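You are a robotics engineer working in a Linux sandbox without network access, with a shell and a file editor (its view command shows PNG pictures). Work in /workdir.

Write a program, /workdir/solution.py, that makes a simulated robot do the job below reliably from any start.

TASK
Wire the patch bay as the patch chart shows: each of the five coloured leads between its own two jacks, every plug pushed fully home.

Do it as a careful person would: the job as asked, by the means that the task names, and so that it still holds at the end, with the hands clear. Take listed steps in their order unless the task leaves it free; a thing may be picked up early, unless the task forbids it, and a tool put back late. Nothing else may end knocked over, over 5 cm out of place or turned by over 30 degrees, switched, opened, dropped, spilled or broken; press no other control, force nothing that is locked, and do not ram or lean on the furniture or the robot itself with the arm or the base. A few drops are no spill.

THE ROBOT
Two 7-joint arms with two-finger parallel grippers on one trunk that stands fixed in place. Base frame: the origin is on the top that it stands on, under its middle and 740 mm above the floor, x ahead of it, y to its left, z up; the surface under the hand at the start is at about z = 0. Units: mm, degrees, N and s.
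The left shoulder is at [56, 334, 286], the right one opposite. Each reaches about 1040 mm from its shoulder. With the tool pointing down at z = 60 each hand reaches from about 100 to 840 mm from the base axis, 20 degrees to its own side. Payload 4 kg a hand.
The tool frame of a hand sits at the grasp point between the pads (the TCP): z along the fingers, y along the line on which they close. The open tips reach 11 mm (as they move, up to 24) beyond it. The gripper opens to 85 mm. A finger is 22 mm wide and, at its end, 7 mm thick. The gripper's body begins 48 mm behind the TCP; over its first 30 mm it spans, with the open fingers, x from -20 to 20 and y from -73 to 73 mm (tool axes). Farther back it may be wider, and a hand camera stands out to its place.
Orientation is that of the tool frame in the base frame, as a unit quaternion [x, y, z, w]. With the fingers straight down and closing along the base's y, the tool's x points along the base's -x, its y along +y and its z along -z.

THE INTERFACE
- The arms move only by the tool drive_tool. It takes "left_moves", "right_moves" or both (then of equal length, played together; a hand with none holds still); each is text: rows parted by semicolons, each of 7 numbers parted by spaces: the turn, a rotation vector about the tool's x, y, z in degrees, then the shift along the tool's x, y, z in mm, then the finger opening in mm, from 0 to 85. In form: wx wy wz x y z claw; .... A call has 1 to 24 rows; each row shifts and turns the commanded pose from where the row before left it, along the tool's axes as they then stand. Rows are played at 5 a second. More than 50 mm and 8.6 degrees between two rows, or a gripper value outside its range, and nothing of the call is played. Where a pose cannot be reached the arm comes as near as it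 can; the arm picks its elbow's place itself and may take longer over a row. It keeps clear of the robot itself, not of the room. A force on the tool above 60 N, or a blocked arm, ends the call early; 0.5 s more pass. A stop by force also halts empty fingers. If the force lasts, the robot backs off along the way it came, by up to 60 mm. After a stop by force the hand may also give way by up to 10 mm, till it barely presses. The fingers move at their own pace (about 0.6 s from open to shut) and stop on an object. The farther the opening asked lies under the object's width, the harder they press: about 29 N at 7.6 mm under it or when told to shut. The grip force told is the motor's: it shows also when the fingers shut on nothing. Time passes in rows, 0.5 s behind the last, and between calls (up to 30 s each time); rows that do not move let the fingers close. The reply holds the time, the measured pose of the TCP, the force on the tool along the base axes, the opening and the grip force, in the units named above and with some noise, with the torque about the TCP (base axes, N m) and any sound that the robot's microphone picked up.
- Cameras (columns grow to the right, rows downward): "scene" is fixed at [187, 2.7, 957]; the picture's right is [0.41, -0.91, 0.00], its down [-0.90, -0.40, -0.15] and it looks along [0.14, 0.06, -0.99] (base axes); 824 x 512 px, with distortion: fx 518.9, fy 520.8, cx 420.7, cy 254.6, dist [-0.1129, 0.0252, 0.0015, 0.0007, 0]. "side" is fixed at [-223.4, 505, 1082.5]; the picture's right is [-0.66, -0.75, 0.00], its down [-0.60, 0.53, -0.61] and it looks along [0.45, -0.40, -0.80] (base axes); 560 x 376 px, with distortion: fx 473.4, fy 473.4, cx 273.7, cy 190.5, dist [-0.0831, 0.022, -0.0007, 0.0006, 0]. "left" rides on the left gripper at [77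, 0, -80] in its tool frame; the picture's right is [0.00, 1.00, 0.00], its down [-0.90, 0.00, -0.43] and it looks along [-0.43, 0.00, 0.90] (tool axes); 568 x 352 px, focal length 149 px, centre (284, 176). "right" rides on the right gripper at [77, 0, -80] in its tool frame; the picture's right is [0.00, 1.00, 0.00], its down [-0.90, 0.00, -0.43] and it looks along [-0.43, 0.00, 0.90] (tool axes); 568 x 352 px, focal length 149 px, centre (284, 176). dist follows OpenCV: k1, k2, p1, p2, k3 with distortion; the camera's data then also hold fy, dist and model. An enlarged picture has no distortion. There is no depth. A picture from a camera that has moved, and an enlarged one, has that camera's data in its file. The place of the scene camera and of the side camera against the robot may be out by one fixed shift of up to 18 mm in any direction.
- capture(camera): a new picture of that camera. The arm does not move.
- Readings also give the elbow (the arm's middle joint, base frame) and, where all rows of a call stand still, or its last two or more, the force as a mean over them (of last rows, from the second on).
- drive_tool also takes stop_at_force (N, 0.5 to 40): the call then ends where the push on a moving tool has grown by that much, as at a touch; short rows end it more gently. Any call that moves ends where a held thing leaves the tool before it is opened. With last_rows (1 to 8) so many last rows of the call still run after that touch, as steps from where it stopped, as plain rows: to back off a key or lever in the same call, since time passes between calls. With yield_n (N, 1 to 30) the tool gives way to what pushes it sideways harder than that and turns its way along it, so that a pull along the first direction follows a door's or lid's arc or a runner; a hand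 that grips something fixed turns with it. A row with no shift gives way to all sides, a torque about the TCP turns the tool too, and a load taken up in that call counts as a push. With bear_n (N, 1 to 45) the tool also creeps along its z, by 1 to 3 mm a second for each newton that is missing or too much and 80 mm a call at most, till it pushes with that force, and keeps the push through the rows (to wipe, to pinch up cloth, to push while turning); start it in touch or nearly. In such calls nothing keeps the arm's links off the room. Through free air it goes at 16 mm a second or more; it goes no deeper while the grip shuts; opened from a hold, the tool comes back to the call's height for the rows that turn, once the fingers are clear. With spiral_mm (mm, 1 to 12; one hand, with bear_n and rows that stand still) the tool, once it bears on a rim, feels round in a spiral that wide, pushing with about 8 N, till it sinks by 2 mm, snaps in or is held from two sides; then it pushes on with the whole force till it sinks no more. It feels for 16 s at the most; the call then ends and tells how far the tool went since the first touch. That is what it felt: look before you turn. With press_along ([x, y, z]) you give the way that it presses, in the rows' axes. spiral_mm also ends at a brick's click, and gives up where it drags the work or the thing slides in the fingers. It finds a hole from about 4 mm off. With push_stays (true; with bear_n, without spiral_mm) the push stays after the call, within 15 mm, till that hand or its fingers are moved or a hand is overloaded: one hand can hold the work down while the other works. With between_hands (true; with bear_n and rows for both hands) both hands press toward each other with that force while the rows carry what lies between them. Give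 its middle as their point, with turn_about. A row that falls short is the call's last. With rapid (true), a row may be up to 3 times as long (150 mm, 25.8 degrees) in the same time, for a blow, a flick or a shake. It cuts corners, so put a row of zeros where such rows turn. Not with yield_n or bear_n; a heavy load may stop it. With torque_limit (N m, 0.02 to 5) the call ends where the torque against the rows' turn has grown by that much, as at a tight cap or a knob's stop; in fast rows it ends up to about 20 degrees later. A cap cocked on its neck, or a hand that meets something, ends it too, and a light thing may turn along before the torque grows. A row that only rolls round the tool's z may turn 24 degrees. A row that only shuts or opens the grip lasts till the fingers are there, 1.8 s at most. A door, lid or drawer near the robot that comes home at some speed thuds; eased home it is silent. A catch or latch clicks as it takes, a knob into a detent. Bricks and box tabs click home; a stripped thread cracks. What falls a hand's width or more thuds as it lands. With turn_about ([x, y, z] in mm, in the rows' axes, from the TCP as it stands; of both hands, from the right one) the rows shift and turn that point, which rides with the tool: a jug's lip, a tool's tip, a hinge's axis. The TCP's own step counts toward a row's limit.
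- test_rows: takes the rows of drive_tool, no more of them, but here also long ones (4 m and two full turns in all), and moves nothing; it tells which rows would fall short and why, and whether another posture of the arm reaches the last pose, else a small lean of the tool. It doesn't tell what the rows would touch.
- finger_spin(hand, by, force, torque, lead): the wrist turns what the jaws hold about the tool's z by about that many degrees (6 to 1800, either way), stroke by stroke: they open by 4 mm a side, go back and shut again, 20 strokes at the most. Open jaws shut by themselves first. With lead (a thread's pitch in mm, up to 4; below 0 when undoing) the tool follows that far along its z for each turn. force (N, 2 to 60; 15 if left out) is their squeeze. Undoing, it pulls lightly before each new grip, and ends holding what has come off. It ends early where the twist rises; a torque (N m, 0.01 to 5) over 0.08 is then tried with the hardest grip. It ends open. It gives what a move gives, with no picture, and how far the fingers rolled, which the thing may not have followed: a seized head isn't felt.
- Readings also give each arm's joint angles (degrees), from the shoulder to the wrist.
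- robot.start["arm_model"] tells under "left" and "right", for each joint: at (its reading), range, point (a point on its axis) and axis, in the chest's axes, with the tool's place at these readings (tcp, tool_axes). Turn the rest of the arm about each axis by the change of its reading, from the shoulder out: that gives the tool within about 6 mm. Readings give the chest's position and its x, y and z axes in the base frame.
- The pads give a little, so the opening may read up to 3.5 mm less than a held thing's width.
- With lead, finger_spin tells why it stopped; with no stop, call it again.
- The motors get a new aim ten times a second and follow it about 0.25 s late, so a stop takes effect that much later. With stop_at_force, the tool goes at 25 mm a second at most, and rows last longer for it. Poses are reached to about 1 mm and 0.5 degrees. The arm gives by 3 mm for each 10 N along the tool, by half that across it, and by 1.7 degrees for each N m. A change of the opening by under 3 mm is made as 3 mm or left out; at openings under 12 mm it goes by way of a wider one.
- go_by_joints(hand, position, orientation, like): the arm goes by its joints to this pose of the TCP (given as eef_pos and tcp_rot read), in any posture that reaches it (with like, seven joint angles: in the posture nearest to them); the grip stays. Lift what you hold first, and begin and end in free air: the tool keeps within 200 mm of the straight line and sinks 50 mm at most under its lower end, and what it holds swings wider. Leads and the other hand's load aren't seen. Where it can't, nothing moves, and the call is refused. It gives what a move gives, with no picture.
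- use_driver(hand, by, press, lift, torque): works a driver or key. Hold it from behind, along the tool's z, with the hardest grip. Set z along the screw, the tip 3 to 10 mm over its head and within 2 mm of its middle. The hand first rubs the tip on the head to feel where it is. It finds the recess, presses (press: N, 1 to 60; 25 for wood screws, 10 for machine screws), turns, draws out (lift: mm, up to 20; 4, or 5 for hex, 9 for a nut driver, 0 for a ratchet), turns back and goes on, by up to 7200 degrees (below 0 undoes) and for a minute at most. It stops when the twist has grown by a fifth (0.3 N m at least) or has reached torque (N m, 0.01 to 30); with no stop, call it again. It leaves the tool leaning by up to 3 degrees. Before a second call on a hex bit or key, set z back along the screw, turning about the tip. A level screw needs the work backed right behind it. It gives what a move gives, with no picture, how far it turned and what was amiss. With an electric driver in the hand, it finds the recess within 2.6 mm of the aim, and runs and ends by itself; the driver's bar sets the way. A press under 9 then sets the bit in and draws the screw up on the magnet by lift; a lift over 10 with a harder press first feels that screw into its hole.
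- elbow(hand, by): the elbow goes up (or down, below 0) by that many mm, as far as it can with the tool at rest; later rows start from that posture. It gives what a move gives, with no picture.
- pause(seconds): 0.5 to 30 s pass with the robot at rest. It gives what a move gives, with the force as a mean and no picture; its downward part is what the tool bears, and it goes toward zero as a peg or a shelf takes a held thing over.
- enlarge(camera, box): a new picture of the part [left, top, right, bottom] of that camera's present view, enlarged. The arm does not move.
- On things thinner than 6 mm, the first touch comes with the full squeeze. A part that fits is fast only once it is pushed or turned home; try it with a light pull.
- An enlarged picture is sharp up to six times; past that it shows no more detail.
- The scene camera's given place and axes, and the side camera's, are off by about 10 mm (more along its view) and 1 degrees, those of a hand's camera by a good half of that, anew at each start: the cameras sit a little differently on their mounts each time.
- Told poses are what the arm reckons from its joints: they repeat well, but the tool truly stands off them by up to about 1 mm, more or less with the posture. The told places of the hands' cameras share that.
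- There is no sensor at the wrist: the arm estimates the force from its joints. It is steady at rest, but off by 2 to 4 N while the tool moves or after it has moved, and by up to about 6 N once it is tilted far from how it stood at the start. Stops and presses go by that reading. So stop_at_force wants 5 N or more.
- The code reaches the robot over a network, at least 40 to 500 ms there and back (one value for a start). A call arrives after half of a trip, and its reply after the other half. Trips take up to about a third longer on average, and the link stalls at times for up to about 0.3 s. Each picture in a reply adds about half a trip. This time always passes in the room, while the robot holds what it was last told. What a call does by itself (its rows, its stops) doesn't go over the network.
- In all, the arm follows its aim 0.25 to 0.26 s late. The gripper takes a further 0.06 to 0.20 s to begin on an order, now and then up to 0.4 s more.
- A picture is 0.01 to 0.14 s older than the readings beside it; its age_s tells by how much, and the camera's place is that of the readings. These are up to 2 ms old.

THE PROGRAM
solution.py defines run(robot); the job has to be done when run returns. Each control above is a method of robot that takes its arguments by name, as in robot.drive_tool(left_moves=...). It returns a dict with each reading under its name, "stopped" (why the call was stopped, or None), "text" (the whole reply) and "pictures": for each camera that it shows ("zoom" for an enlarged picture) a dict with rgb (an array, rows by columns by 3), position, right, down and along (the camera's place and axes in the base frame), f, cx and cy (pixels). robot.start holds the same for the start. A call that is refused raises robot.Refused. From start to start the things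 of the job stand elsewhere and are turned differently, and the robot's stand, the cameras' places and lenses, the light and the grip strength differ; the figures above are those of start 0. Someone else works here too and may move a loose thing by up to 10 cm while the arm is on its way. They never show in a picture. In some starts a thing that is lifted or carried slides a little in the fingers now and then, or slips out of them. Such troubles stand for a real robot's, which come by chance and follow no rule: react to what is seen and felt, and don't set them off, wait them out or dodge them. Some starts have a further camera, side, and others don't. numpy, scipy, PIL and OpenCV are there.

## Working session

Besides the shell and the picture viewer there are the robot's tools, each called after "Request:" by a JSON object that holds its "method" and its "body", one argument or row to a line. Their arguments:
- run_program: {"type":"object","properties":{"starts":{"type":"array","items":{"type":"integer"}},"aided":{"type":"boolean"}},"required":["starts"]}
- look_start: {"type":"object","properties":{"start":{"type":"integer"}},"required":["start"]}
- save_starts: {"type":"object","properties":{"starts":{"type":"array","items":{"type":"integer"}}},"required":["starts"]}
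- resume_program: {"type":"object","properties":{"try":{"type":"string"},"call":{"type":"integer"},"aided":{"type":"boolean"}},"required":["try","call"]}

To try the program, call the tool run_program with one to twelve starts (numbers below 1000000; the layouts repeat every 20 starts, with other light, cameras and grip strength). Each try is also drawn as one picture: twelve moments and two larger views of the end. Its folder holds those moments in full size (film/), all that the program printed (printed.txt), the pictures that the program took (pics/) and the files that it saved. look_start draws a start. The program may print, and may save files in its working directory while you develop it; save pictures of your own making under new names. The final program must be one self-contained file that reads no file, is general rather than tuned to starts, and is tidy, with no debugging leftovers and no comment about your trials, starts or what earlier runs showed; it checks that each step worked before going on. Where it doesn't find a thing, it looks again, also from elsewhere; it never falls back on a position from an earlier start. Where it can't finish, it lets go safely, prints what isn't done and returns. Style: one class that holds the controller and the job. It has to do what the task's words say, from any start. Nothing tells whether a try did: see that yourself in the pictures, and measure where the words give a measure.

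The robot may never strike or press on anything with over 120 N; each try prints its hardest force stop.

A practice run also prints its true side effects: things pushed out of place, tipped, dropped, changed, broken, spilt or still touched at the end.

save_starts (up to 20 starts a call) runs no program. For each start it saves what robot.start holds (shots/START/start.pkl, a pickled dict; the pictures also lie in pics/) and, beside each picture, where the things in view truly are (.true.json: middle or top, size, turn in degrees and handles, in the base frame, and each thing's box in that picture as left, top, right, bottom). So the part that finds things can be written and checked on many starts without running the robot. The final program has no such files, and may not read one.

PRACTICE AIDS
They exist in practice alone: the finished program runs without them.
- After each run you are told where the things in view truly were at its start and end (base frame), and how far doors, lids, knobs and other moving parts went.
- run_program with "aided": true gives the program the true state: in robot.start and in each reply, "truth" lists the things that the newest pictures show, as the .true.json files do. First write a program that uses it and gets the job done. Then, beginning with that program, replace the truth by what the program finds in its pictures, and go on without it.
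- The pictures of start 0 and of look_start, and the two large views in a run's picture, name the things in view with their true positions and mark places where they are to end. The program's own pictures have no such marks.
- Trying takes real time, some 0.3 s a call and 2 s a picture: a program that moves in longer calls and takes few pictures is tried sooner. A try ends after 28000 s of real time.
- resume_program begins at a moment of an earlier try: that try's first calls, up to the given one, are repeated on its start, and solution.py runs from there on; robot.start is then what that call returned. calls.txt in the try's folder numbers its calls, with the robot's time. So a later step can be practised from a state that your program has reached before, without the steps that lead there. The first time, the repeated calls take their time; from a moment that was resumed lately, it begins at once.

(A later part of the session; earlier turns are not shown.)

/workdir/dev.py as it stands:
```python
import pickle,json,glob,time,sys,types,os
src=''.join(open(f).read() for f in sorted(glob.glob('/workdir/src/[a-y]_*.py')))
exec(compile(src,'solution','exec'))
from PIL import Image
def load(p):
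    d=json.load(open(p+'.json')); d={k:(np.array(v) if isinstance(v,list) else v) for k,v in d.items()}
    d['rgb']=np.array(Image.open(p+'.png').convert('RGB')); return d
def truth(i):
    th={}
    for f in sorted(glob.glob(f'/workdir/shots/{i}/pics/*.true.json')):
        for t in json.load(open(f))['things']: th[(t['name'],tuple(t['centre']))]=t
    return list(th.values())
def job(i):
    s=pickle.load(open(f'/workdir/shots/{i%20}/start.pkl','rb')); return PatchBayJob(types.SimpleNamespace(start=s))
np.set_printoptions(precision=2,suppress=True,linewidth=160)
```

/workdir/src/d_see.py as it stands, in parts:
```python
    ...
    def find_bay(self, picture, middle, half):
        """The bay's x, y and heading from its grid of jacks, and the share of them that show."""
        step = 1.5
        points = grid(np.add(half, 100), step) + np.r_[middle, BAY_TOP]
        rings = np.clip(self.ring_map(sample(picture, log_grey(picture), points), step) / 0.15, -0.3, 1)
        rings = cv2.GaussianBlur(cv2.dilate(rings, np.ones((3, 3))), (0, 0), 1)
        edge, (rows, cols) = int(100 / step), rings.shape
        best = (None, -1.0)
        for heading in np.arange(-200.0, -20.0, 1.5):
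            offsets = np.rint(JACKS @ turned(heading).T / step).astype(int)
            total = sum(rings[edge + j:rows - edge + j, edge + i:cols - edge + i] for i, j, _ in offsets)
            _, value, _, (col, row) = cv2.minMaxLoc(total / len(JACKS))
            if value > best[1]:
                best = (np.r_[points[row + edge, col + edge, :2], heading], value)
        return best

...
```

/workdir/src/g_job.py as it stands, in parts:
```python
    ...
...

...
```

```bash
        others = [other for plugs in self.loose.values() for other in plugs if np.linalg.norm(other[:3] - plug[:3]) > 10]
        rolls = np.arange(-180.0, 180.0, 15.0) if abs(plug[4]) > 35 else np.arange(-24.0, 25.0, 6.0)
        found = []
        for angle in angles:
            for roll in rolls:
                for depth in np.arange(7.0, least_depth - 0.1, -0.5):
                    hold = self.hold_for(angle, depth, ahead)
                    stance = self.grasp_stance(plug, hold, roll)
                    corners = stance[:3] + tips @ axes_of(stance).T
                    if np.all(corners[:, 2] > self.floor_under(corners) + 0.7):
                        break
                else:
                    continue
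                axes = axes_of(stance)
                room = self.hand_clearance(hand, stance[:3], axes)
                if axes[2, 2] > -0.3 or abs(stance[4]) > 45 or room < 0.5:
                    continue
                balls = stance[:3] + HAND_BALLS[:, :3] @ axes.T
                crowd = min([(to_segment(balls, *(other[:3] + pin_way(other) * t for t in (BOOT_END, PIN_TIP - 5)))
                              - HAND_BALLS[:, 3]).min() - BARREL_RADIUS for other in others], default=20.0)
                cost = 1.5 * ramp(room, 8, 0) + 2 * ramp(crowd, 3, -5) + max(6 - depth, 0) / 2 + abs(stance[4]) / 30
                found.append({"stance": stance, "hold": hold, "roll": roll, "cost": cost})
        return found

    def approach(self, hand, stance):
        """The stances from the two for a last look at a plug down to its grasp; None if there is no room."""
        for rise in (0.0, 30.0, 60.0):
            looks = side_steps(shifted(stance, rise * UP - (95 + rise) * axes_of(stance)[:, 2]), 50.0)
            route = [*looks, shifted(stance, (40 + rise) * UP), stance]
            if self.route_clearance(hand, looks) > 8 and self.route_clearance(hand, route) >= 0:
                return route
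        return None

    def insertions(self, hand, jack, hold):
        """The ways to stand a held plug in a jack that leave the hand room: its stance at home, and a cost."""
        tip, home = held_point(hold, PIN_TIP), self.on_bay(JACKS[jack]) - UP * (PIN_TIP - BARREL_HALF)
        stances = np.array([stance_with(tip, home, heading, -hold[2]) for heading in self.bay[2] + np.arange(0, 360, 15)])
        room = self.hand_clearance(hand, stances[:, :3], axes_of(stances))
        return [{"stance": stance, "cost": 2 * ramp(free, 7, 0)} for stance, free in zip(stances, room) if free >= 0]

    @staticmethod
    def over(home):
        """The stance in which a plug is carried right over the jack that it is home in at this one."""
        return shifted(home, UP * (PIN_TIP - BARREL_HALF + CARRY_TIP))

    @staticmethod
    def windings(stance, heading):
        """A stance once for each sensible way of turning to it from a heading."""
        turns = [turn for turn in wrap(stance[3] - heading) + np.array([-360, 0, 360]) if abs(turn) < 240]
        return [np.r_[stance[:3], heading + turn, stance[4:]] for turn in turns]

    def keep_reachable(self, hand, choices):
        return [choice for choice, can in zip(choices, self.reachable(hand, [c["stance"] for c in choices])) if can]

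    def picks(self, hand, colour):
        """Options that take one of a lead's loose plugs to one of its open jacks."""
        options = []
        for angle, angle_cost in ((45.0, 0.0), (35.0, 0.5), (55.0, 0.5)):
            usual = self.hold_for(angle, 6.0, 5.0)
            homes = {jack: self.keep_reachable(hand, self.insertions(hand, jack, usual)) for jack in self.open_jacks(colour)}
            for plug in self.loose[colour]:
                grasps = self.keep_reachable(hand, self.grasps(hand, plug, [angle], 5.0, 3.5))
                rest = [other for other in self.loose[colour] if other is not plug]
                for grasp in sorted(grasps, key=lambda g: g["cost"])[:2 if abs(plug[4]) <= 35 else 6]:
                    down = self.approach(hand, grasp["stance"])
                    for jack in homes if down else ():
                        drag = sum(np.linalg.norm(other[:2] - self.on_bay(JACKS[jack])[:2]) for other in rest) / 100
                        options += [
                            {"hand": hand, "plug": plug, "grasp": grasp, "ahead": 5.0, "jack": jack,
                             "route": [*down, raised(down[-1], 170.0), self.over(home), home],
                             "cost": angle_cost + grasp["cost"] + way["cost"] + drag + abs(home[3] - down[-1][3]) / 120}
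                            for way in homes[jack] for home in self.windings(way["stance"], down[-1][3])]
        return options

    def resting_places(self, colour, plug):
        """Flat poses near a plug, on open desk and within its cord's reach, from which it is easily taken."""
        ends = [other[:3] for other in self.loose[colour] if other is not plug]
        ends += [self.on_bay(JACKS[jack]) for jack in self.wiring[colour] if jack in self.seated]
        spots = np.r_[plug[:2], BARREL_RADIUS] + grid((200, 200), 25).reshape(-1, 3)
        poses = np.array([[*spot, plug[3] + turn, 0] for spot in spots for turn in np.arange(-150, 181, 30.0)])
        lengths = poses[:, None, :3] + pin_way(poses)[:, None] * np.array([-60.0, -20.0, 20.0, 55.0])[:, None]
        known = np.vstack([*self.desk, [0, 0], self.chart[:2], self.on_bay(grid(BAY_HALF, 67).reshape(-1, 3))[:, :2]])
        desk = cv2.convexHull(known.astype(np.float32))
        good = np.array([cv2.pointPolygonTest(desk, tuple(pose[:2]), True) > -10 for pose in poses])
        good &= np.minimum(self.room_distance(lengths), self.body_distance(self.active, lengths)).min(1) > 25
        for other in (other for plugs in self.loose.values() for other in plugs if other is not plug):
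            good &= to_segment(lengths, *(other[:3] + pin_way(other) * t for t in (BOOT_END, PIN_TIP))).min(1) > 35
        cost = np.linalg.norm(poses[:, :2] - plug[:2], axis=1) / 80 + np.abs(poses[:, 3] - plug[3]) / 90
        for end in ends:
            slack = end - lengths[:, 0]
            good &= np.linalg.norm(slack, axis=1) < 200
            cost += ramp(np.sum(unit(slack) * pin_way(poses), 1), -0.2, 0.8)
        stances = np.array([self.grasp_stance(pose, self.hold_for(45.0, 6.0, 5.0), 0.0) for pose in poses[good]])
        easy = np.zeros(len(stances), bool)
        for hand in HANDS if len(stances) else ():
            free = np.flatnonzero(self.hand_clearance(hand, stances[:, :3], axes_of(stances)) > 18)
            easy[free] |= self.reachable(hand, stances[free])
        return sorted(zip(poses[good][easy], cost[good][easy]), key=lambda pair: pair[1])[:25]

    def shifts(self, hand, colour):
        """Options that lay one of a lead's loose plugs down where it can be taken for its jack."""
        options = []
        for plug in self.loose[colour]:
            places = self.resting_places(colour, plug)
            angles = [sign * angle for sign in (1, -1) for angle in (45.0, 70.0, 90.0, 110.0, 135.0)]
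            grasps = self.keep_reachable(hand, self.grasps(hand, plug, angles, 0.0, 2.0))
            for grasp in sorted(grasps, key=lambda g: g["cost"] + abs(abs(g["hold"][2]) - 90) / 90)[:8]:
                down = self.approach(hand, grasp["stance"])
                for place, cost in places if down else ():
                    roll = grasp["roll"] if abs(plug[4]) <= 35 else 0.0
                    laid = self.windings(self.grasp_stance(place + [0, 0, 2, 0, 0], grasp["hold"], roll), down[-1][3])
                    height = down[-1][2] + (25 if plug[2] < 30 and self.same_side(plug, place) else 110)
                    options += [{"hand": hand, "plug": plug, "grasp": grasp, "ahead": 0.0, "jack": None, "place": place,
                                 "route": [*down, raised(down[-1], height), raised(end, height), end],
                                 "cost": grasp["cost"] + cost + abs(abs(grasp["hold"][2]) - 90) / 90} for end in laid]
        return options

    def same_side(self, plug, place):
        """Whether a plug can go from one pose to another without being lifted over the bay."""
        poses = np.linspace(plug, place, 10)[2:]
        lengths = poses[:, None, :3] + pin_way(poses)[:, None] * np.array([BOOT_END, 0.0, PIN_TIP])[:, None]
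        return self.room_distance(lengths).min() > 4
E
cat > src/g_job.py <<'E'

    # ------------------------------------------------------------ handling

    def use(self, hand):
        """Makes this the hand at work, with its camera calibrated."""
        self.take_turn(hand)
        return hand in self.mounts or self.calibrate(hand)

    def holds_plug(self, hand):
        return 9.0 < self.readings[hand + "_opening"] < 17.0

    def pin_tip(self, hand, hold):
        place, axes = self.tool(hand)
        return place + axes @ held_point(hold, PIN_TIP)

    def take(self, plan, colour):
        """Looks at a plan's plug from close by and grasps it; the grasp, or None with the hand empty."""
        hand, route, planned = plan["hand"], plan["route"], plan["grasp"]
        if self.openings[hand] != GAP:
            self.set_fingers(hand, GAP)
        pictures = self.begin(plan) and self.take_pair(hand, route[:2], plan["plug"][:3], 65.0)
        if not pictures:
            return None
        self.note_plugs(pictures, [colour])
        near = [plug for plug in self.loose[colour] if np.linalg.norm(plug[:3] - plan["plug"][:3]) < 15]
        grasps = self.grasps(hand, near[0], [planned["hold"][2]], plan["ahead"], 3.5 if plan["ahead"] else 2.0) if near else []
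        for grasp in grasps:
            grasp["stance"][3] = route[3][3] + wrap(grasp["stance"][3] - route[3][3])
        grasps = [grasp for grasp in grasps if np.linalg.norm(grasp["stance"][3:] - route[3][3:]) < 22]
        if not grasps:
            return None
        grasp = min(grasps, key=lambda g: g["cost"])
        stance = grasp["stance"]
        if (self.move(hand, [stance + route[2] - route[3], shifted(stance, 18 * UP)])
                and self.move(hand, [stance], step=5.0, stop_at_force=10)):
            self.set_fingers(hand, 0.0)
            if self.holds_plug(hand):
                self.loose[colour] = [plug for plug in self.loose[colour] if plug is not near[0]]
                return grasp
        self.let_go(hand)
        return None

    def let_go(self, hand):
        """Opens the fingers and draws the hand back along them and up."""
        self.set_fingers(hand, GAP)
        here = self.stance(hand)
        back = shifted(here, 12 * UP - 45 * axes_of(here)[:, 2])
        route = [back] if self.route_clearance(hand, [shifted(here, 3 * UP), back]) >= 0 else []
        self.move(hand, [*route, raised([here, *route][-1], 170.0)], step=25.0)

    def line_up(self, hand, colour, jack, hold):
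        """Measures the held plug and the jack and stands the one upright over the other.

        Gives the hold and the stance in which the plug will be home, or None if that can't be done.
        """
        for _ in range(4):
            hold = self.measure_hold(hand, colour, hold) if self.holds_plug(hand) else None
            if hold is None:
                return None
            picture = self.photograph(hand, self.on_bay(JACKS[jack]), 85.0)
            if not (self.track_bay(picture) or self.track_bay(self.photograph(hand, self.on_bay(JACKS), 150.0))):
                return None
            here = self.stance(hand)
            ways = [(home, way["cost"] + abs(home[3] - here[3]) / 25) for way in self.insertions(hand, jack, hold)
                    for home in self.windings(way["stance"], here[3])]
            ways = [(home, cost) for home, cost in ways if self.route_clearance(hand, [here, self.over(home)]) >= 0]
            if not ways:
                return None
            strains = self.follow(hand, np.tile(self.posture(hand), (len(ways), 1)),
                                  [in_rows([here, self.over(home), home]) for home, _ in ways])
            if not np.isfinite(strains).any():
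                return None
            home = ways[np.argmin(strains + [cost for _, cost in ways])][0]
            change = self.over(home) - here
            if np.linalg.norm(change[:2]) < 25 and np.linalg.norm(change[3:]) < 9:
                return hold, shifted(home, self.jack_place(picture, jack) - self.on_bay(JACKS[jack]))
            self.move(hand, [self.over(home)], step=30.0)
        return None

    def enter(self, hand, hold, home, offsets):
        """Feels for the jack's mouth at these offsets; the stance for home once the pin is in, or None."""
        pin = PIN_TIP - BARREL_HALF
        for offset in offsets:
            aim = shifted(home, turned(home[3]) @ np.r_[offset, 0])
            if not self.move(hand, [shifted(aim, UP * (pin + 5))], step=25.0) or not self.holds_plug(hand):
                return None
            self.move(hand, [shifted(aim, UP * (pin - 8))], step=2.5, stop_at_force=7)
            if self.pin_tip(hand, hold)[2] < BAY_TOP - 4.5:
                return aim
            self.move(hand, [shifted(self.stance(hand), 8 * UP)])
        return None

    def push_home(self, hand, hold, home):
        """Pushes the pin down its jack and eases off; whether the plug went home."""
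        self.snapped = False
        self.move(hand, [shifted(home, -7 * UP)], step=4.0, stop_at_force=22)
        short = self.stance(hand)[2] - home[2]
        push = self.readings[hand + "_contact_force"][2]
        if not self.snapped and push < 24:
            self.move(hand, [shifted(self.stance(hand), -4 * UP)], step=2.0, stop_at_force=12)
            short = self.stance(hand)[2] - home[2]
            push = self.readings[hand + "_contact_force"][2]
        self.last_push = (self.snapped, short, push)
        self.move(hand, [shifted(self.stance(hand), UP * 0.18 * max(push, 0))])
        return self.snapped or (short < 1.5 and push > 20)

    def plug_in(self, hand, colour, jack, hold):
        """Puts the held plug into a jack; False if it is still in the hand, or lost."""
        for offsets in ([(0, 0), (3, 0), (-3, 0)], [(0, 0), (0, 2.5), (0, -2.5), (5.5, 0), (-5.5, 0)],
                        [(2.5, 2.5), (-2.5, -2.5), (2.5, -2.5), (-2.5, 2.5), (8, 0), (-8, 0)]):
            lined_up = self.line_up(hand, colour, jack, hold)
            if not lined_up:
                return False
            hold, home = lined_up
            aim = self.enter(hand, hold, home, offsets)
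            if aim is not None and self.push_home(hand, hold, aim):
                self.seated[jack] = colour
                self.let_go(hand)
                return True
            self.move(hand, [raised(self.stance(hand), self.over(home)[2])], step=15.0)
        return False

    def lay_down(self, hand, colour, hold):
        """Lays a held plug on open desk beside the bay."""
        if self.holds_plug(hand):
            place, axes = self.tool(hand)
            here = self.stance(hand)
            plug = np.r_[place + axes @ held_point(hold), here[3], 0]
            ends = [end for pose, _ in self.resting_places(colour, plug)
                    for end in self.windings(self.grasp_stance(pose + [0, 0, 2, 0, 0], hold, 0.0), here[3])]
            routes = [[here, raised(end, here[2]), end] for end in ends]
            routes = [route for route in routes if self.route_clearance(hand, route) >= 0]
            if routes:
                strains = self.follow(hand, np.tile(self.posture(hand), (len(routes), 1)), [in_rows(r) for r in routes])
                if np.isfinite(strains).any():
                    route = routes[np.argmin(strains + 0.1 * np.arange(len(routes)))]
                    self.move(hand, [route[1], shifted(route[2], 35 * UP)], step=30.0)
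            self.move(hand, [shifted(self.stance(hand), -UP * (self.stance(hand)[2] - 10))], step=5.0, stop_at_force=7)
        self.let_go(hand)

    def best_plan(self, options_for, colour):
        """The cheapest plan of either hand, with that hand at work; or None."""
        plan = self.choose(options_for(self.active, colour))
        other = HANDS[self.active == "left"]
        if plan and plan["cost"] < 4.5:
            return plan
        rival = self.choose(options_for(other, colour))
        if rival and (not plan or rival["cost"] < plan["cost"] - 1.0) and self.use(other):
            return self.choose(options_for(other, colour))
        return plan if self.active != other else None

    def place_one(self, colour):
        """One try at getting one more of a lead's plugs into its jack."""
        if not self.loose[colour]:
            self.search_desk([colour], self.on_bay(JACKS[self.wiring[colour]].mean(0)), 1)
        plan = self.best_plan(self.picks, colour) or self.best_plan(self.shifts, colour)
        if not plan:
            self.loose[colour] = []
            return
        hand, route = plan["hand"], plan["route"]
        grasp = self.take(plan, colour)
        if not grasp:
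            if not self.loose[colour]:
                self.survey(plan["plug"][:3] * [1, 1, 0])
            return
        lift = np.r_[grasp["stance"][:2], route[4][2], grasp["stance"][3:]]
        carried = self.move(hand, [shifted(grasp["stance"], 20 * UP)], step=10.0) and self.move(hand, [lift, route[5]], step=30.0)
        if plan["jack"] is None and carried:
            self.move(hand, [route[6]], step=5.0, stop_at_force=7)
            self.let_go(hand)
            spot = plan["place"][:3]
        elif plan["jack"] is not None and self.plug_in(hand, colour, plan["jack"], grasp["hold"]):
            spot = self.loose[colour][0][:3] if self.loose[colour] else plan["plug"][:3]
            jack = self.on_bay(JACKS[plan["jack"]])
            spot = jack + (spot - jack) * min(0.8, 170 / np.linalg.norm(spot - jack))
        else:
            spot = self.tool(hand)[0]
            self.lay_down(hand, colour, grasp["hold"])
        if self.open_jacks(colour):
            self.loose[colour] = []
            self.survey(spot * [1, 1, 0])

    # ------------------------------------------------------------ the job

    def find_things(self):
        """Finds the bay and the chart in the first pictures."""
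        pictures = list(self.robot.start["pictures"].values())
        found = [self.find_bay(picture, (380, 170), (260, 440)) for picture in pictures]
        self.bay = np.median([bay for bay, share in found if share > 0.5], 0)
        self.chart, _ = self.find_chart(pictures)

    def read_wiring(self):
        """Reads the chart from close by, from another side if it doesn't read plainly."""
        hand = self.active
        for turn in (0, 30, -30, 15, -15):
            middle = self.on_chart(self.chart[None], np.zeros((1, 2)))[0, 0]
            options = self.views_of(hand, middle, 300.0, (25.0, 45.0))
            for option in options:
                option["cost"] = abs(wrap(option["route"][0][3] - self.chart[2] - 90 - turn)) / 20
            plan = self.choose([option for option in options if option["cost"] < 3])
            if plan and self.begin(plan):
                picture = self.photograph(hand, middle, 190.0)
                chart, plainness = self.find_chart([picture])
                if plainness > 0.75:
                    self.chart = chart
                    self.wiring = self.read_chart(picture)
                    if self.wiring:
                        return True
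        return False

    def run(self):
        self.find_things()
        if not (self.use("right") or self.use("left")) or not self.read_wiring():
            print("Not done: the bay or the chart could not be made out.")
            return
        self.search_desk(list(self.wiring), None)
        for colour in sorted(self.wiring, key=lambda colour: np.abs(JACKS[self.wiring[colour], 0]).sum()):
            for _ in range(8):
                if self.open_jacks(colour):
                    self.place_one(colour)
        self.park(self.active)
        print("seated", self.seated)
E
cat > src/z_dev.py <<'E'


import pickle, time, functools, traceback
np.set_printoptions(precision=1, suppress=True, linewidth=200)


class Proxy:
    def __init__(self, robot):
        self._r = robot; self.start = robot.start; self.Refused = robot.Refused; self.n = 0; self.zooms = 0; self.truth = None; self.t = 0
    def __getattr__(self, name):
        def call(**kw):
            self.n += 1
            r = getattr(self._r, name)(**kw)
            self.t = r.get("t", self.t); self.truth = r.get("truth", self.truth)
            if name == "enlarge": self.zooms += 1
            if r.get("stopped") and "stop_at_force" not in kw: print("    !! call", self.n, r["stopped"])
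            if "heard" in r["text"] and "snap" not in r["text"]: print("    !! call", self.n, r["text"][r["text"].index("heard"):][:60])
            return r
        return call


class Dev(PatchBayJob):
    pics = []
    STATE = "openings parked active casts print_map mounts bay chart wiring seated loose desk".split()
    def say(self, *a): print(f"[{self.robot.n} t{self.robot.t:.0f} r{time.time()-self.t0:.0f}]", *a, flush=True)
    def true_plugs(self, colour):
        return [t for t in self.robot.truth or [] if t["name"] == colour + " plug"]
    def photograph(self, hand, points, radius):
        p = super().photograph(hand, points, radius)
        self.pics.append(dict(p, rgb=None, zoom=self.robot.zooms, call=self.robot.n, hand=hand, tool=self.tool(hand), truth=self.robot.truth, bay=self.bay.copy(), tag=getattr(self, "tag", None)))
        self.tag = None
        return p
    def calibrate(self, hand):
        ok = super().calibrate(hand); self.say("calib", hand, ok, np.round(self.mounts.get(hand, 0), 2).tolist(), self.bay); return ok
    def survey(self, target, *a):
        ok = super().survey(target, *a)
        self.say("survey", self.active, self.in_bay(target)[:2], ok, " ".join(k[0] + str(np.r_[self.in_bay(p[:3]) + UP * BAY_TOP, wrap(p[3] - self.bay[2]), p[4]].round().astype(int).tolist()).replace(" ", "") for k, v in self.loose.items() for p in v)); return ok
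    def place_one(self, colour):
        self.states[self.robot.n] = pickle.dumps({k: getattr(self, k) for k in self.STATE})
        self.say("PLACE", colour); super().place_one(colour)
    def take(self, plan, colour):
        self.say(" take", plan["hand"], "jack", plan["jack"], "cost %.1f" % plan["cost"], "hold", plan["grasp"]["hold"], "roll", plan["grasp"]["roll"], "head %.0f>%.0f" % (plan["route"][3][3], plan["route"][-1][3]), "swing" * (plan["swing"] is not None), plan.get("place", ""))
        g = super().take(plan, colour)
        self.say("  got" if g else "  TAKE FAILED", g and g["hold"], self.readings[plan["hand"] + "_opening"], self.loose[colour] if not g else ""); return g
    def measure_hold(self, hand, colour, hold):
        self.tag = ("hold", colour, hold); h = super().measure_hold(hand, colour, hold)
        place, axes = self.tool(hand); tr = ""
        for t in self.true_plugs(colour):
            c = (np.array(t["centre"]) - place) @ axes
            if np.linalg.norm(c) < 60: tr = ("true centre", c, "tilt", t.get("tilt"), "slant %.0f" % self.stance(hand)[5])
        self.say("  hold", *self.last_hold, "centre", held_point(self.last_hold[0], 10), *tr, "F", self.readings[hand + "_contact_force"]); return h
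    def line_up(self, hand, colour, jack, hold):
        r = super().line_up(hand, colour, jack, hold); self.say("  lined up" if r else "  LINE UP FAILED", self.bay, self.last_quality); return r
    def enter(self, hand, hold, home, offsets):
        r = super().enter(hand, hold, home, offsets)
        self.say("  enter", "MISSED" if r is None else ((r - home)[:3] @ turned(home[3]))[:2], self.readings[hand + "_contact_force"]); return r
    def push_home(self, hand, hold, home):
        r = super().push_home(hand, hold, home); self.say("  push", r, np.array(self.last_push), self.readings[hand + "_contact_force"]); return r
    def lay_down(self, *a): self.say("  LAY DOWN"); super().lay_down(*a)


def run(robot):
    J = Dev(Proxy(robot)); J.t0 = time.time(); J.pics = []; J.states = {}
    try:
        J.run()
    except Exception:
        traceback.print_exc(); print(traceback.format_exc())
    pickle.dump({"pics": J.pics, "states": J.states}, open("log.pkl", "wb"))
E
cat > t_plan.py <<'E'
from dev import *
from t_col import plugs
B=pickle.load(open('bays.pkl','rb'))
def setup(i):
    J=job(i); J.bay=B[i]; c=[t for t in truth(i) if 'chart' in t['name']][0]; J.chart=np.r_[(np.array(c['centre'])-96.5*turned(c['yaw'])[:,1])[:2],c['yaw']]
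    J.wiring={'green': [3, 8], 'blue': [2, 7], 'white': [1, 11], 'red': [0, 10], 'yellow': [5, 6]}
    for k,c,a in plugs(i): J.loose[k].append(np.r_[c[:2],7,heading_of(a),0]); J.desk.append(c[:2])
    return J
if __name__=='__main__':
  for i in map(int,sys.argv[1:]):
    J=setup(i); print('start',i)
    for k in J.wiring:
        both=list(J.loose[k])
        for p in both:
            J.loose[k]=[p]; line=f'  {k:7s}{J.in_bay(p[:3])[:2].round()} '; ok=False
            for h in HANDS:
                J.active=HANDS[h=='left']; t0=time.time(); o=J.picks(h,k); pl=J.choose(o); ok|=bool(pl)
                line+=f" | {h[0]} n={len(o)} "+(f"c={pl['cost']:.1f} j{pl['jack']} th{pl['grasp']['hold'][2]:.0f} r{pl['grasp']['roll']:.0f} {pl['route'][3][3]:.0f}>{pl['route'][-1][3]:.0f}" if pl else '--')+f" {time.time()-t0:.1f}s"
            if not ok:
                for h in HANDS:
                    J.active=HANDS[h=='left']; t0=time.time(); o=J.shifts(h,k); pl=J.choose(o)
                    line+=f" | SHIFT {h[0]} n={len(o)} "+(f"c={pl['cost']:.1f} {pl['grasp']['hold']} r{pl['grasp']['roll']:.0f} to {J.in_bay(pl['place'][:3])[:2]} {pl['place'][3]-p[3]:.0f}" if pl else '--')+f" {time.time()-t0:.1f}s"
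            print(line)
        J.loose[k]=[]; J.seated.update({j:k for j in J.wiring[k]})
E
python t_plan.py 0 1
```

```text
/dev/vda        252G  1.6G   80G   2% /
start 0
  green  [34. 97.]  | l n=0 -- 0.7s | r n=0 -- 0.7s | SHIFT l n=238 c=6.5 [-0.05 21.   90.  ] r-12 to [134.18 123.18] -150 1.5s | SHIFT r n=232 c=6.5 [  0.05  21.   -90.  ] r-12 to [134.18 123.18] -150 1.3s
  green  [ 34. 137.]  | l n=242 c=0.5 j8 th45 r0 -90>-91 2.0s | r n=224 -- 2.9s
  blue   [258. -21.]  | l n=98 -- 1.1s | r n=76 c=0.8 j7 th55 r0 178>164 1.1s
  blue   [298. -21.]  | l n=69 -- 0.9s | r n=76 c=0.9 j7 th55 r0 178>164 1.2s
  white  [-112. -121.]  | l n=0 -- 0.4s | r n=0 -- 0.4s | SHIFT l n=256 c=1.7 [-2.23 20.31 70.  ] r0 to [-111.17 -171.47] -60 1.6s | SHIFT r n=192 c=1.5 [-0.05 17.5  90.  ] r0 to [-111.17 -171.47] -60 1.8s
  white  [ -73. -134.]  | l n=0 -- 0.4s | r n=0 -- 0.4s | SHIFT l n=256 c=1.3 [-2.23 20.31 70.  ] r0 to [ -73.06 -184.13] -30 1.5s | SHIFT r n=240 c=1.1 [-0.05 17.5  90.  ] r0 to [ -73.06 -184.13] -30 1.7s
  red    [-298.  -26.]  | l n=68 c=0.5 j10 th45 r0 179>194 1.2s | r n=0 -- 0.5s
  red    [-258.  -26.]  | l n=68 c=0.7 j10 th45 r0 179>194 1.1s | r n=10 -- 0.7s
  yellow [ 139. -158.]  | l n=22 c=2.9 j6 th55 r0 -141>75 0.9s | r n=20 c=1.2 j6 th55 r0 -141>-180 0.7s
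  yellow [ 170. -132.]  | l n=0 -- 0.4s | r n=0 -- 0.3s | SHIFT l n=182 c=1.2 [-0.05 17.5  90.  ] r0 to [ 195.25 -131.42] -60 2.0s | SHIFT r n=208 c=1.8 [-2.23 20.31 70.  ] r0 to [194.81 -81.42] -60 1.6s
start 1
  green  [105. 157.]  | l n=274 c=1.5 j3 th45 r0 -139>-130 1.1s | r n=0 -- 0.5s
  green  [110. 197.]  | l n=33 c=4.6 j3 th55 r6 -139>-100 1.0s | r n=0 -- 0.5s
  blue   [ 266. -105.]  | l n=212 c=1.5 j7 th45 r0 152>110 1.2s | r n=60 c=2.1 j2 th45 r0 152>-55 1.1s
  blue   [305. -97.]  | l n=212 c=1.7 j7 th45 r0 152>110 1.1s | r n=60 c=1.9 j2 th45 r0 152>-55 1.1s
  white  [-206.   15.]  | l n=100 c=2.2 j11 th55 r6 109>80 1.5s | r n=0 -- 0.4s
  white  [-172.   -6.]  | l n=0 -- 0.3s | r n=0 -- 0.4s | SHIFT l n=248 c=2.6 [  2.23  20.31 110.  ] r0 to [-206.88   -2.73] 60 1.6s | SHIFT r n=0 -- 0.7s
  red    [-263.  -99.]  | l n=150 c=0.3 j0 th45 r0 98>95 1.5s | r n=10 -- 0.7s
  red    [-234. -125.]  | l n=94 c=0.8 j0 th55 r0 98>95 2.4s | r n=6 -- 1.1s
  yellow [174. -58.]  | l n=0 -- 0.6s | r n=0 -- 0.6s | SHIFT l n=200 c=5.1 [  0.05  21.   -90.  ] r-12 to [228.7 -44.6] 0 3.4s | SHIFT r n=200 c=2.9 [-0.05 21.   90.  ] r-12 to [193.47 -41.67] -30 3.3s
  yellow [214. -55.]  | l n=129 c=1.5 j6 th45 r0 145>125 1.7s | r n=68 c=1.0 j5 th45 r0 145>245 1.6s
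```

```bash
cd /workdir && cat > build.sh <<'E'
#!/bin/sh
cat src/[a-y]_*.py src/${1:-z_dev}.py > solution.py && python -c "import solution"
E
chmod +x build.sh && ./build.sh
```

```text
(no output)
```

Request:
{"method": "run_program", "body": {
  "starts": [3,0],
  "aided": true
}}

```text
start 3: the program ran to its end; ended at 0 s after 0 calls; force stops 0; side effects: none; picture: runs/009_start3/film.png
truly, at the start (base frame, mm): red patch lead middle [367.0, 328.0, 3.0]; red plug middle [245.0, 336.0, 7.0], turned -84.0 degrees; red plug middle [249.0, 296.0, 7.0], turned -84.0 degrees; yellow patch lead middle [367.0, -161.0, 3.0]; yellow plug middle [248.0, -136.0, 7.0], turned -93.0 degrees; yellow plug middle [246.0, -175.0, 7.0], turned -93.0 degrees; blue patch lead middle [259.0, -231.0, 3.0]; blue plug middle [144.0, -191.0, 7.0], turned -100.0 degrees; blue plug middle [137.0, -231.0, 7.0], turned -100.0 degrees; green patch lead middle [414.0, 123.0, 3.0]; green plug middle [370.0, 9.0, 7.0], turned -11.0 degrees; green plug middle [410.0, 1.0, 7.0], turned -11.0 degrees; white patch lead middle [321.0, 250.0, 3.0]; white plug middle [199.0, 257.0, 7.0], turned -84.0 degrees; white plug middle [204.0, 217.0, 7.0], turned -84.0 degrees; patch chart middle [586.0, 69.0, 133.0], turned -91.0 degrees
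truly, at the end (base frame, mm): red patch lead middle [367.0, 328.0, 3.0]; red plug middle [245.0, 336.0, 7.0], turned -84.0 degrees; red plug middle [249.0, 296.0, 7.0], turned -84.0 degrees; yellow patch lead middle [367.0, -161.0, 3.0]; yellow plug middle [248.0, -136.0, 7.0], turned -93.0 degrees; yellow plug middle [246.0, -175.0, 7.0], turned -93.0 degrees; blue patch lead middle [259.0, -231.0, 3.0]; blue plug middle [144.0, -191.0, 7.0], turned -100.0 degrees; blue plug middle [137.0, -231.0, 7.0], turned -100.0 degrees; green patch lead middle [414.0, 123.0, 3.0]; green plug middle [370.0, 9.0, 7.0], turned -11.0 degrees; green plug middle [410.0, 1.0, 7.0], turned -11.0 degrees; white patch lead middle [321.0, 250.0, 3.0]; white plug middle [199.0, 257.0, 7.0], turned -84.0 degrees; white plug middle [204.0, 217.0, 7.0], turned -84.0 degrees; patch chart middle [586.0, 69.0, 133.0], turned -91.0 degrees
Traceback (most recent call last):
  File "solution.py", line 1357, in run
    J.run()
    ~~~~~^^
  File "solution.py", line 1282, in run
    self.find_things()
    ~~~~~~~~~~~~~~~~^^
  File "solution.py", line 1258, in find_things
    found = [self.find_bay(picture, (380, 170), (260, 440)) for picture in pictures]
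             ~~~~~~~~~~~~~^^^^^^^^^^^^^^^^^^^^^^^^^^^^^^^^^
  File "solution.py", line 592, in find_bay
    total = sum(rings[edge + j:rows - edge + j, edge + i:cols - edge + i] for i, j, _ in offsets)
ValueError: operands could not be broadcast together with shapes (589,349) (589,0) 
Traceback (most recent call last):
  File "solution.py", line 1357, in run
    J.run()
    ~~~~~^^
  File "solution.py", line 1282, in run
    self.find_things()
    ~~~~~~~~~~~~~~~~^^
  File "solution.py", line 1258, in find_things
    found = [self.find_bay(picture, (380, 170), (260, 440)) for picture in pictures]
             ~~~~~~~~~~~~~^^^^^^^^^^^^^^^^^^^^^^^^^^^^^^^^^
  File "solution.py", line 592, in find_bay
    total = sum(rings[edge + j:rows - edge + j, edge + i:cols - edge + i] for i, j, _ in offsets)
ValueError: operands could not be broadcast together with shapes (589,349) (589,0)

start 0: the program ran to its end; ended at 0 s after 0 calls; force stops 0; side effects: none; picture: runs/009_start0/film.png
truly, at the start (base frame, mm): red patch lead middle [388.0, 320.0, 3.0]; red plug middle [269.0, 342.0, 7.0], turned -91.0 degrees; red plug middle [268.0, 302.0, 7.0], turned -91.0 degrees; yellow patch lead middle [241.0, -40.0, 3.0]; yellow plug middle [135.0, -101.0, 7.0], turned -51.0 degrees; yellow plug middle [161.0, -132.0, 7.0], turned -52.0 degrees; blue patch lead middle [389.0, -238.0, 3.0]; blue plug middle [269.0, -214.0, 7.0], turned -92.0 degrees; blue plug middle [268.0, -254.0, 7.0], turned -92.0 degrees; green patch lead middle [419.0, 118.0, 3.0]; green plug middle [399.0, -2.0, 7.0], turned 0.0 degrees; green plug middle [439.0, -2.0, 7.0], turned 0.0 degrees; white patch lead middle [228.0, 190.0, 3.0]; white plug middle [172.0, 159.0,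 7.0], turned -108.0 degrees; white plug middle [159.0, 121.0, 7.0], turned -108.0 degrees; patch chart middle [609.0, -27.0, 133.0], turned -89.0 degrees
truly, at the end (base frame, mm): red patch lead middle [388.0, 320.0, 3.0]; red plug middle [269.0, 342.0, 7.0], turned -91.0 degrees; red plug middle [268.0, 302.0, 7.0], turned -91.0 degrees; yellow patch lead middle [241.0, -40.0, 3.0]; yellow plug middle [135.0, -101.0, 7.0], turned -51.0 degrees; yellow plug middle [161.0, -132.0, 7.0], turned -52.0 degrees; blue patch lead middle [389.0, -238.0, 3.0]; blue plug middle [269.0, -214.0, 7.0], turned -92.0 degrees; blue plug middle [268.0, -254.0, 7.0], turned -92.0 degrees; green patch lead middle [419.0, 118.0, 3.0]; green plug middle [399.0, -2.0, 7.0], turned 0.0 degrees; green plug middle [439.0, -2.0, 7.0], turned 0.0 degrees; white patch lead middle [228.0, 190.0, 3.0]; white plug middle [172.0, 159.0, 7.0], turned -108.0 degrees; white plug middle [159.0, 121.0, 7.0], turned -108.0 degrees; patch chart middle [609.0, -27.0, 133.0], turned -89.0 degrees
Traceback (most recent call last):
  File "solution.py", line 1357, in run
    J.run()
    ~~~~~^^
  File "solution.py", line 1282, in run
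    self.find_things()
    ~~~~~~~~~~~~~~~~^^
  File "solution.py", line 1258, in find_things
    found = [self.find_bay(picture, (380, 170), (260, 440)) for picture in pictures]
             ~~~~~~~~~~~~~^^^^^^^^^^^^^^^^^^^^^^^^^^^^^^^^^
  File "solution.py", line 592, in find_bay
    total = sum(rings[edge + j:rows - edge + j, edge + i:cols - edge + i] for i, j, _ in offsets)
ValueError: operands could not be broadcast together with shapes (589,349) (589,0) 
Traceback (most recent call last):
  File "solution.py", line 1357, in run
    J.run()
    ~~~~~^^
  File "solution.py", line 1282, in run
    self.find_things()
    ~~~~~~~~~~~~~~~~^^
  File "solution.py", line 1258, in find_things
    found = [self.find_bay(picture, (380, 170), (260, 440)) for picture in pictures]
             ~~~~~~~~~~~~~^^^^^^^^^^^^^^^^^^^^^^^^^^^^^^^^^
  File "solution.py", line 592, in find_bay
    total = sum(rings[edge + j:rows - edge + j, edge + i:cols - edge + i] for i, j, _ in offsets)
ValueError: operands could not be broadcast together with shapes (589,349) (589,0)
```

```bash
cd /workdir && sed -i 's/np.add(half, 100)/np.add(half, 105)/; s/int(100 \/ step)/int(105 \/ step)/' src/d_see.py && ./build.sh && wc -l src/* && python - <<'E'
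from dev import *
for i in (0,3,7):
    J=job(i); J.find_things(); print(J.bay,J.chart)
E
```

```text
  225 src/a_head.py
  219 src/b_arm.py
   67 src/c_move.py
  256 src/d_see.py
  156 src/e_plugs.py
  147 src/f_plan.py
  222 src/g_job.py
   68 src/z_dev.py
   27 src/z_test1.py
 1387 total
[302.    43.25 -90.5 ] [527.66 -17.23 -89.54]
[230.75  35.   -83.  ] [496.01  63.33 -92.72]
[ 383.75  230.75 -140.  ] [ 468.46   29.06 -135.75]
```

Request:
{"method": "run_program", "body": {
  "starts": [3,0],
  "aided": true
}}

```text
start 3: the program ran to its end; ended at 1667 s after 909 calls; force stops 0; side effects: none; picture: runs/010_start3/film.png
truly, at the start (base frame, mm): red patch lead middle [367.0, 328.0, 3.0]; red plug middle [245.0, 336.0, 7.0], turned -84.0 degrees; red plug middle [249.0, 296.0, 7.0], turned -84.0 degrees; yellow patch lead middle [367.0, -161.0, 3.0]; yellow plug middle [248.0, -136.0, 7.0], turned -93.0 degrees; yellow plug middle [246.0, -175.0, 7.0], turned -93.0 degrees; blue patch lead middle [259.0, -231.0, 3.0]; blue plug middle [144.0, -191.0, 7.0], turned -100.0 degrees; blue plug middle [137.0, -231.0, 7.0], turned -100.0 degrees; green patch lead middle [414.0, 123.0, 3.0]; green plug middle [370.0, 9.0, 7.0], turned -11.0 degrees; green plug middle [410.0, 1.0, 7.0], turned -11.0 degrees; white patch lead middle [321.0, 250.0, 3.0]; white plug middle [199.0, 257.0, 7.0], turned -84.0 degrees; white plug middle [204.0, 217.0, 7.0], turned -84.0 degrees; patch chart middle [586.0, 69.0, 133.0], turned -91.0 degrees
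truly, at the end (base frame, mm): red patch lead middle [230.0, 211.0, 45.0]; red plug middle [126.0, 331.0, 7.0], turned 37.0 degrees; red plug middle [250.0, 143.0, 60.0], turned 81.0 degrees; yellow patch lead middle [367.0, -162.0, 3.0]; yellow plug middle [250.0, -158.0, 7.0], turned -80.0 degrees; yellow plug middle [246.0, -175.0, 7.0], turned -93.0 degrees; blue patch lead middle [151.0, -44.0, 38.0]; blue plug middle [225.0, -130.0, 25.0], turned 152.0 degrees; blue plug middle [99.0, -159.0, 7.0], turned 140.0 degrees; green patch lead middle [319.0, 54.0, 87.0]; green plug middle [264.0, 27.0, 60.0], turned -48.0 degrees; green plug middle [331.0, 102.0, 23.0], turned -149.0 degrees; white patch lead middle [214.0, 28.0, 142.0]; white plug middle [255.0, 104.0, 60.0], turned 144.0 degrees; white plug middle [227.0, -57.0, 60.0], turned 63.0 degrees; patch bay middle [238.0, 43.0, 27.0], turned -83.0 degrees
 left [0.3 0.5] True g[-48,94,27,84,-41] b[166,-39,26,12,-43] b[176,-157,10,-42,-13] r[-293,-68,7,-146,0]
[828 t1499 r2063] survey left [ 40.  129.9] True g[-49,92,27,85,-46] b[165,-39,27,12,-43] b[176,-157,10,-42,-13] r[-294,-69,7,-146,0] y[196,-3,13,-79,-6]
[828 t1499 r2076] PLACE yellow
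[833 t1520 r2089] survey left [0.7 0.7] True g[-47,93,32,84,-44] b[166,-38,27,12,-43] b[177,-157,10,-42,-13] r[-293,-68,7,-146,0]
[838 t1529 r2099] survey left [ 40.  129.8] True g[-50,90,25,65,23] b[166,-39,26,12,-43] b[176,-157,10,-42,-13] r[-294,-69,7,-146,0] y[190,3,25,-116,52]
[838 t1529 r2104] PLACE yellow
[843 t1542 r2116] survey left [0.3 1.1] True g[-49,95,24,84,-41] b[166,-38,26,12,-43] b[176,-156,10,-42,-13] r[-97,25,88,-16,57]
[848 t1551 r2128] survey left [ 40.1 130. ] True g[-48,92,28,85,-44] b[168,-41,23,19,-38] b[176,-157,10,-42,-13] r[-97,24,88,-16,57] y[192,-6,22,18,-63]
[848 t1551 r2129]  take left jack 5 cost 3.2 hold [-3.9 21.5 35. ] roll -45.0 head -23>-23 swing 
[854 t1563 r2139]   TAKE FAILED None 23.1 []
[861 t1573 r2149] survey left [192.8  -4.6] True g[-48,93,28,85,-44] b[165,-36,29,17,-46] b[176,-154,11,-48,-18] r[-96,25,88,-16,57]
[861 t1573 r2149] PLACE yellow
[866 t1581 r2159] survey left [ 0.6 -0.5] True g[-48,93,27,82,-42] b[166,-37,29,17,-46] b[176,-155,11,-48,-18] r[-262,-64,45,-154,-32] y[197,-3,13,-103,19]
[866 t1581 r2161]  take left jack None cost 2.8 hold [  0.8  19.8 -70. ] roll 0.0 head -6>-6 swing [ 212.  -203.     7.   174.1    0. ]
[872 t1597 r2177]   TAKE FAILED None 23.1 []
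[879 t1608 r2189] survey left [197.1  -1.8] True g[-48,94,27,82,-42] b[166,-38,26,16,-46] b[176,-156,7,-48,-8] r[-263,-62,45,-154,-32]
[879 t1608 r2189] PLACE yellow
[884 t1614 r2198] survey left [ 0.  -1.6] True g[-48,93,30,83,-40] b[166,-39,26,16,-46] b[176,-157,7,-48,-8] r[-262,-64,45,-154,-32]
[890 t1623 r2210] survey left [ 39.2 128.2] True g[-49,91,28,67,15] b[165,-38,28,11,-44] b[176,-157,7,-48,-8] r[-263,-64,45,-154,-32]
[895 t1632 r2223] survey left [   1.1 -151. ] True g[-47,92,28,67,15] b[175,-156,11,-42,-14] b[170,-37,26,11,-45] r[-262,-63,45,-154,-32] y[210,-11,20,-70,-30]
[895 t1632 r2233]  take left jack None cost 3.2 hold [-6.  18.6 45. ] roll -12.0 head -147>-183 swing [ 230.7 -190.8    7.   177.4    0. ]
[901 t1652 r2253]   TAKE FAILED None 23.1 []
[908 t1660 r2261] survey left [208.7  -9.9] True g[-49,93,28,67,15] b[177,-156,10,-53,-13] b[160,-43,26,-12,-61] r[-263,-63,45,-154,-32]
seated {3: 'green', 1: 'white', 11: 'white', 0: 'red'}

start 0: the program ran to its end; ended at 134 s after 56 calls; force stops 0; side effects: none; picture: runs/010_start0/film.png
truly, at the start (base frame, mm): red patch lead middle [388.0, 320.0, 3.0]; red plug middle [269.0, 342.0, 7.0], turned -91.0 degrees; red plug middle [268.0, 302.0, 7.0], turned -91.0 degrees; yellow patch lead middle [241.0, -40.0, 3.0]; yellow plug middle [135.0, -101.0, 7.0], turned -51.0 degrees; yellow plug middle [161.0, -132.0, 7.0], turned -52.0 degrees; blue patch lead middle [389.0, -238.0, 3.0]; blue plug middle [269.0, -214.0, 7.0], turned -92.0 degrees; blue plug middle [268.0, -254.0, 7.0], turned -92.0 degrees; green patch lead middle [419.0, 118.0, 3.0]; green plug middle [399.0, -2.0, 7.0], turned 0.0 degrees; green plug middle [439.0, -2.0, 7.0], turned 0.0 degrees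; white patch lead middle [228.0, 190.0, 3.0]; white plug middle [172.0, 159.0, 7.0], turned -108.0 degrees; white plug middle [159.0, 121.0, 7.0], turned -108.0 degrees; patch chart middle [609.0, -27.0, 133.0], turned -89.0 degrees
truly, at the end (base frame, mm): red patch lead middle [388.0, 320.0, 3.0]; red plug middle [269.0, 342.0, 7.0], turned -91.0 degrees; red plug middle [268.0, 302.0, 7.0], turned -91.0 degrees; yellow patch lead middle [241.0, -40.0, 3.0]; yellow plug middle [135.0, -101.0, 7.0], turned -51.0 degrees; yellow plug middle [161.0, -132.0, 7.0], turned -52.0 degrees; blue patch lead middle [389.0, -238.0, 3.0]; blue plug middle [269.0, -214.0, 7.0], turned -92.0 degrees; blue plug middle [268.0, -254.0, 7.0], turned -92.0 degrees; green patch lead middle [419.0, 118.0, 3.0]; green plug middle [399.0, -2.0, 7.0], turned 0.0 degrees; green plug middle [439.0, -2.0, 7.0], turned 0.0 degrees; white patch lead middle [228.0, 190.0, 3.0]; white plug middle [172.0, 159.0, 7.0], turned -108.0 degrees; white plug middle [159.0, 121.0, 7.0], turned -108.0 degrees; patch bay middle [301.0, 33.0, 28.0], turned -91.0 degrees
s, [colour])
    ~~~~~~~~~~~~~~~^^^^^^^^^^^^^^^^^^^^
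  File "solution.py", line 880, in note_plugs
    seen = self.loose_plugs(pictures, colour)
  File "solution.py", line 856, in loose_plugs
    plugs = [plug for plug, fit in self.find_plugs(pictures, colour)
                                   ~~~~~~~~~~~~~~~^^^^^^^^^^^^^^^^^^
  File "solution.py", line 821, in find_plugs
    tints = [self.tint_map(picture, colour) for picture in pictures]
             ~~~~~~~~~~~~~^^^^^^^^^^^^^^^^^
  File "solution.py", line 774, in tint_map
    red, blue, light = log_hue(cv2.GaussianBlur(picture["rgb"], (0, 0), 0.7), picture["cast"])
                       ~~~~~~~^^^^^^^^^^^^^^^^^^^^^^^^^^^^^^^^^^^^^^^^^^^^^^^^^^^^^^^^^^^^^^^^
  File "solution.py", line 172, in log_hue
    return log[..., 0] - log[..., 1] - cast[0], log[..., 2] - log[..., 1] - cast[1], log.max(-1)
                                       ~~~~^^^
TypeError: 'NoneType' object is not subscriptable
Traceback (most recent call last):
  File "solution.py", line 1357, in run
    J.run()
    ~~~~~^^
  File "solution.py", line 1290, in run
    self.place_one(colour)
    ~~~~~~~~~~~~~~^^^^^^^^
  File "solution.py", line 1332, in place_one
    self.say("PLACE", colour); super().place_one(colour)
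                               ~~~~~~~~~~~~~~~~~^^^^^^^^
  File "solution.py", line 1231, in place_one
    grasp = self.take(plan, colour)
  File "solution.py", line 1335, in take
    g = super().take(plan, colour)
  File "solution.py", line 1094, in take
    self.note_plugs(pictures, [colour])
    ~~~~~~~~~~~~~~~^^^^^^^^^^^^^^^^^^^^
  File "solution.py", line 880, in note_plugs
    seen = self.loose_plugs(pictures, colour)
  File "solution.py", line 856, in loose_plugs
    plugs = [plug for plug, fit in self.find_plugs(pictures, colour)
                                   ~~~~~~~~~~~~~~~^^^^^^^^^^^^^^^^^^
  File "solution.py", line 821, in find_plugs
    tints = [self.tint_map(picture, colour) for picture in pictures]
             ~~~~~~~~~~~~~^^^^^^^^^^^^^^^^^
  File "solution.py", line 774, in tint_map
    red, blue, light = log_hue(cv2.GaussianBlur(picture["rgb"], (0, 0), 0.7), picture["cast"])
                       ~~~~~~~^^^^^^^^^^^^^^^^^^^^^^^^^^^^^^^^^^^^^^^^^^^^^^^^^^^^^^^^^^^^^^^^
  File "solution.py", line 172, in log_hue
    return log[..., 0] - log[..., 1] - cast[0], log[..., 2] - log[..., 1] - cast[1], log.max(-1)
                                       ~~~~^^^
TypeError: 'NoneType' object is not subscriptable
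```

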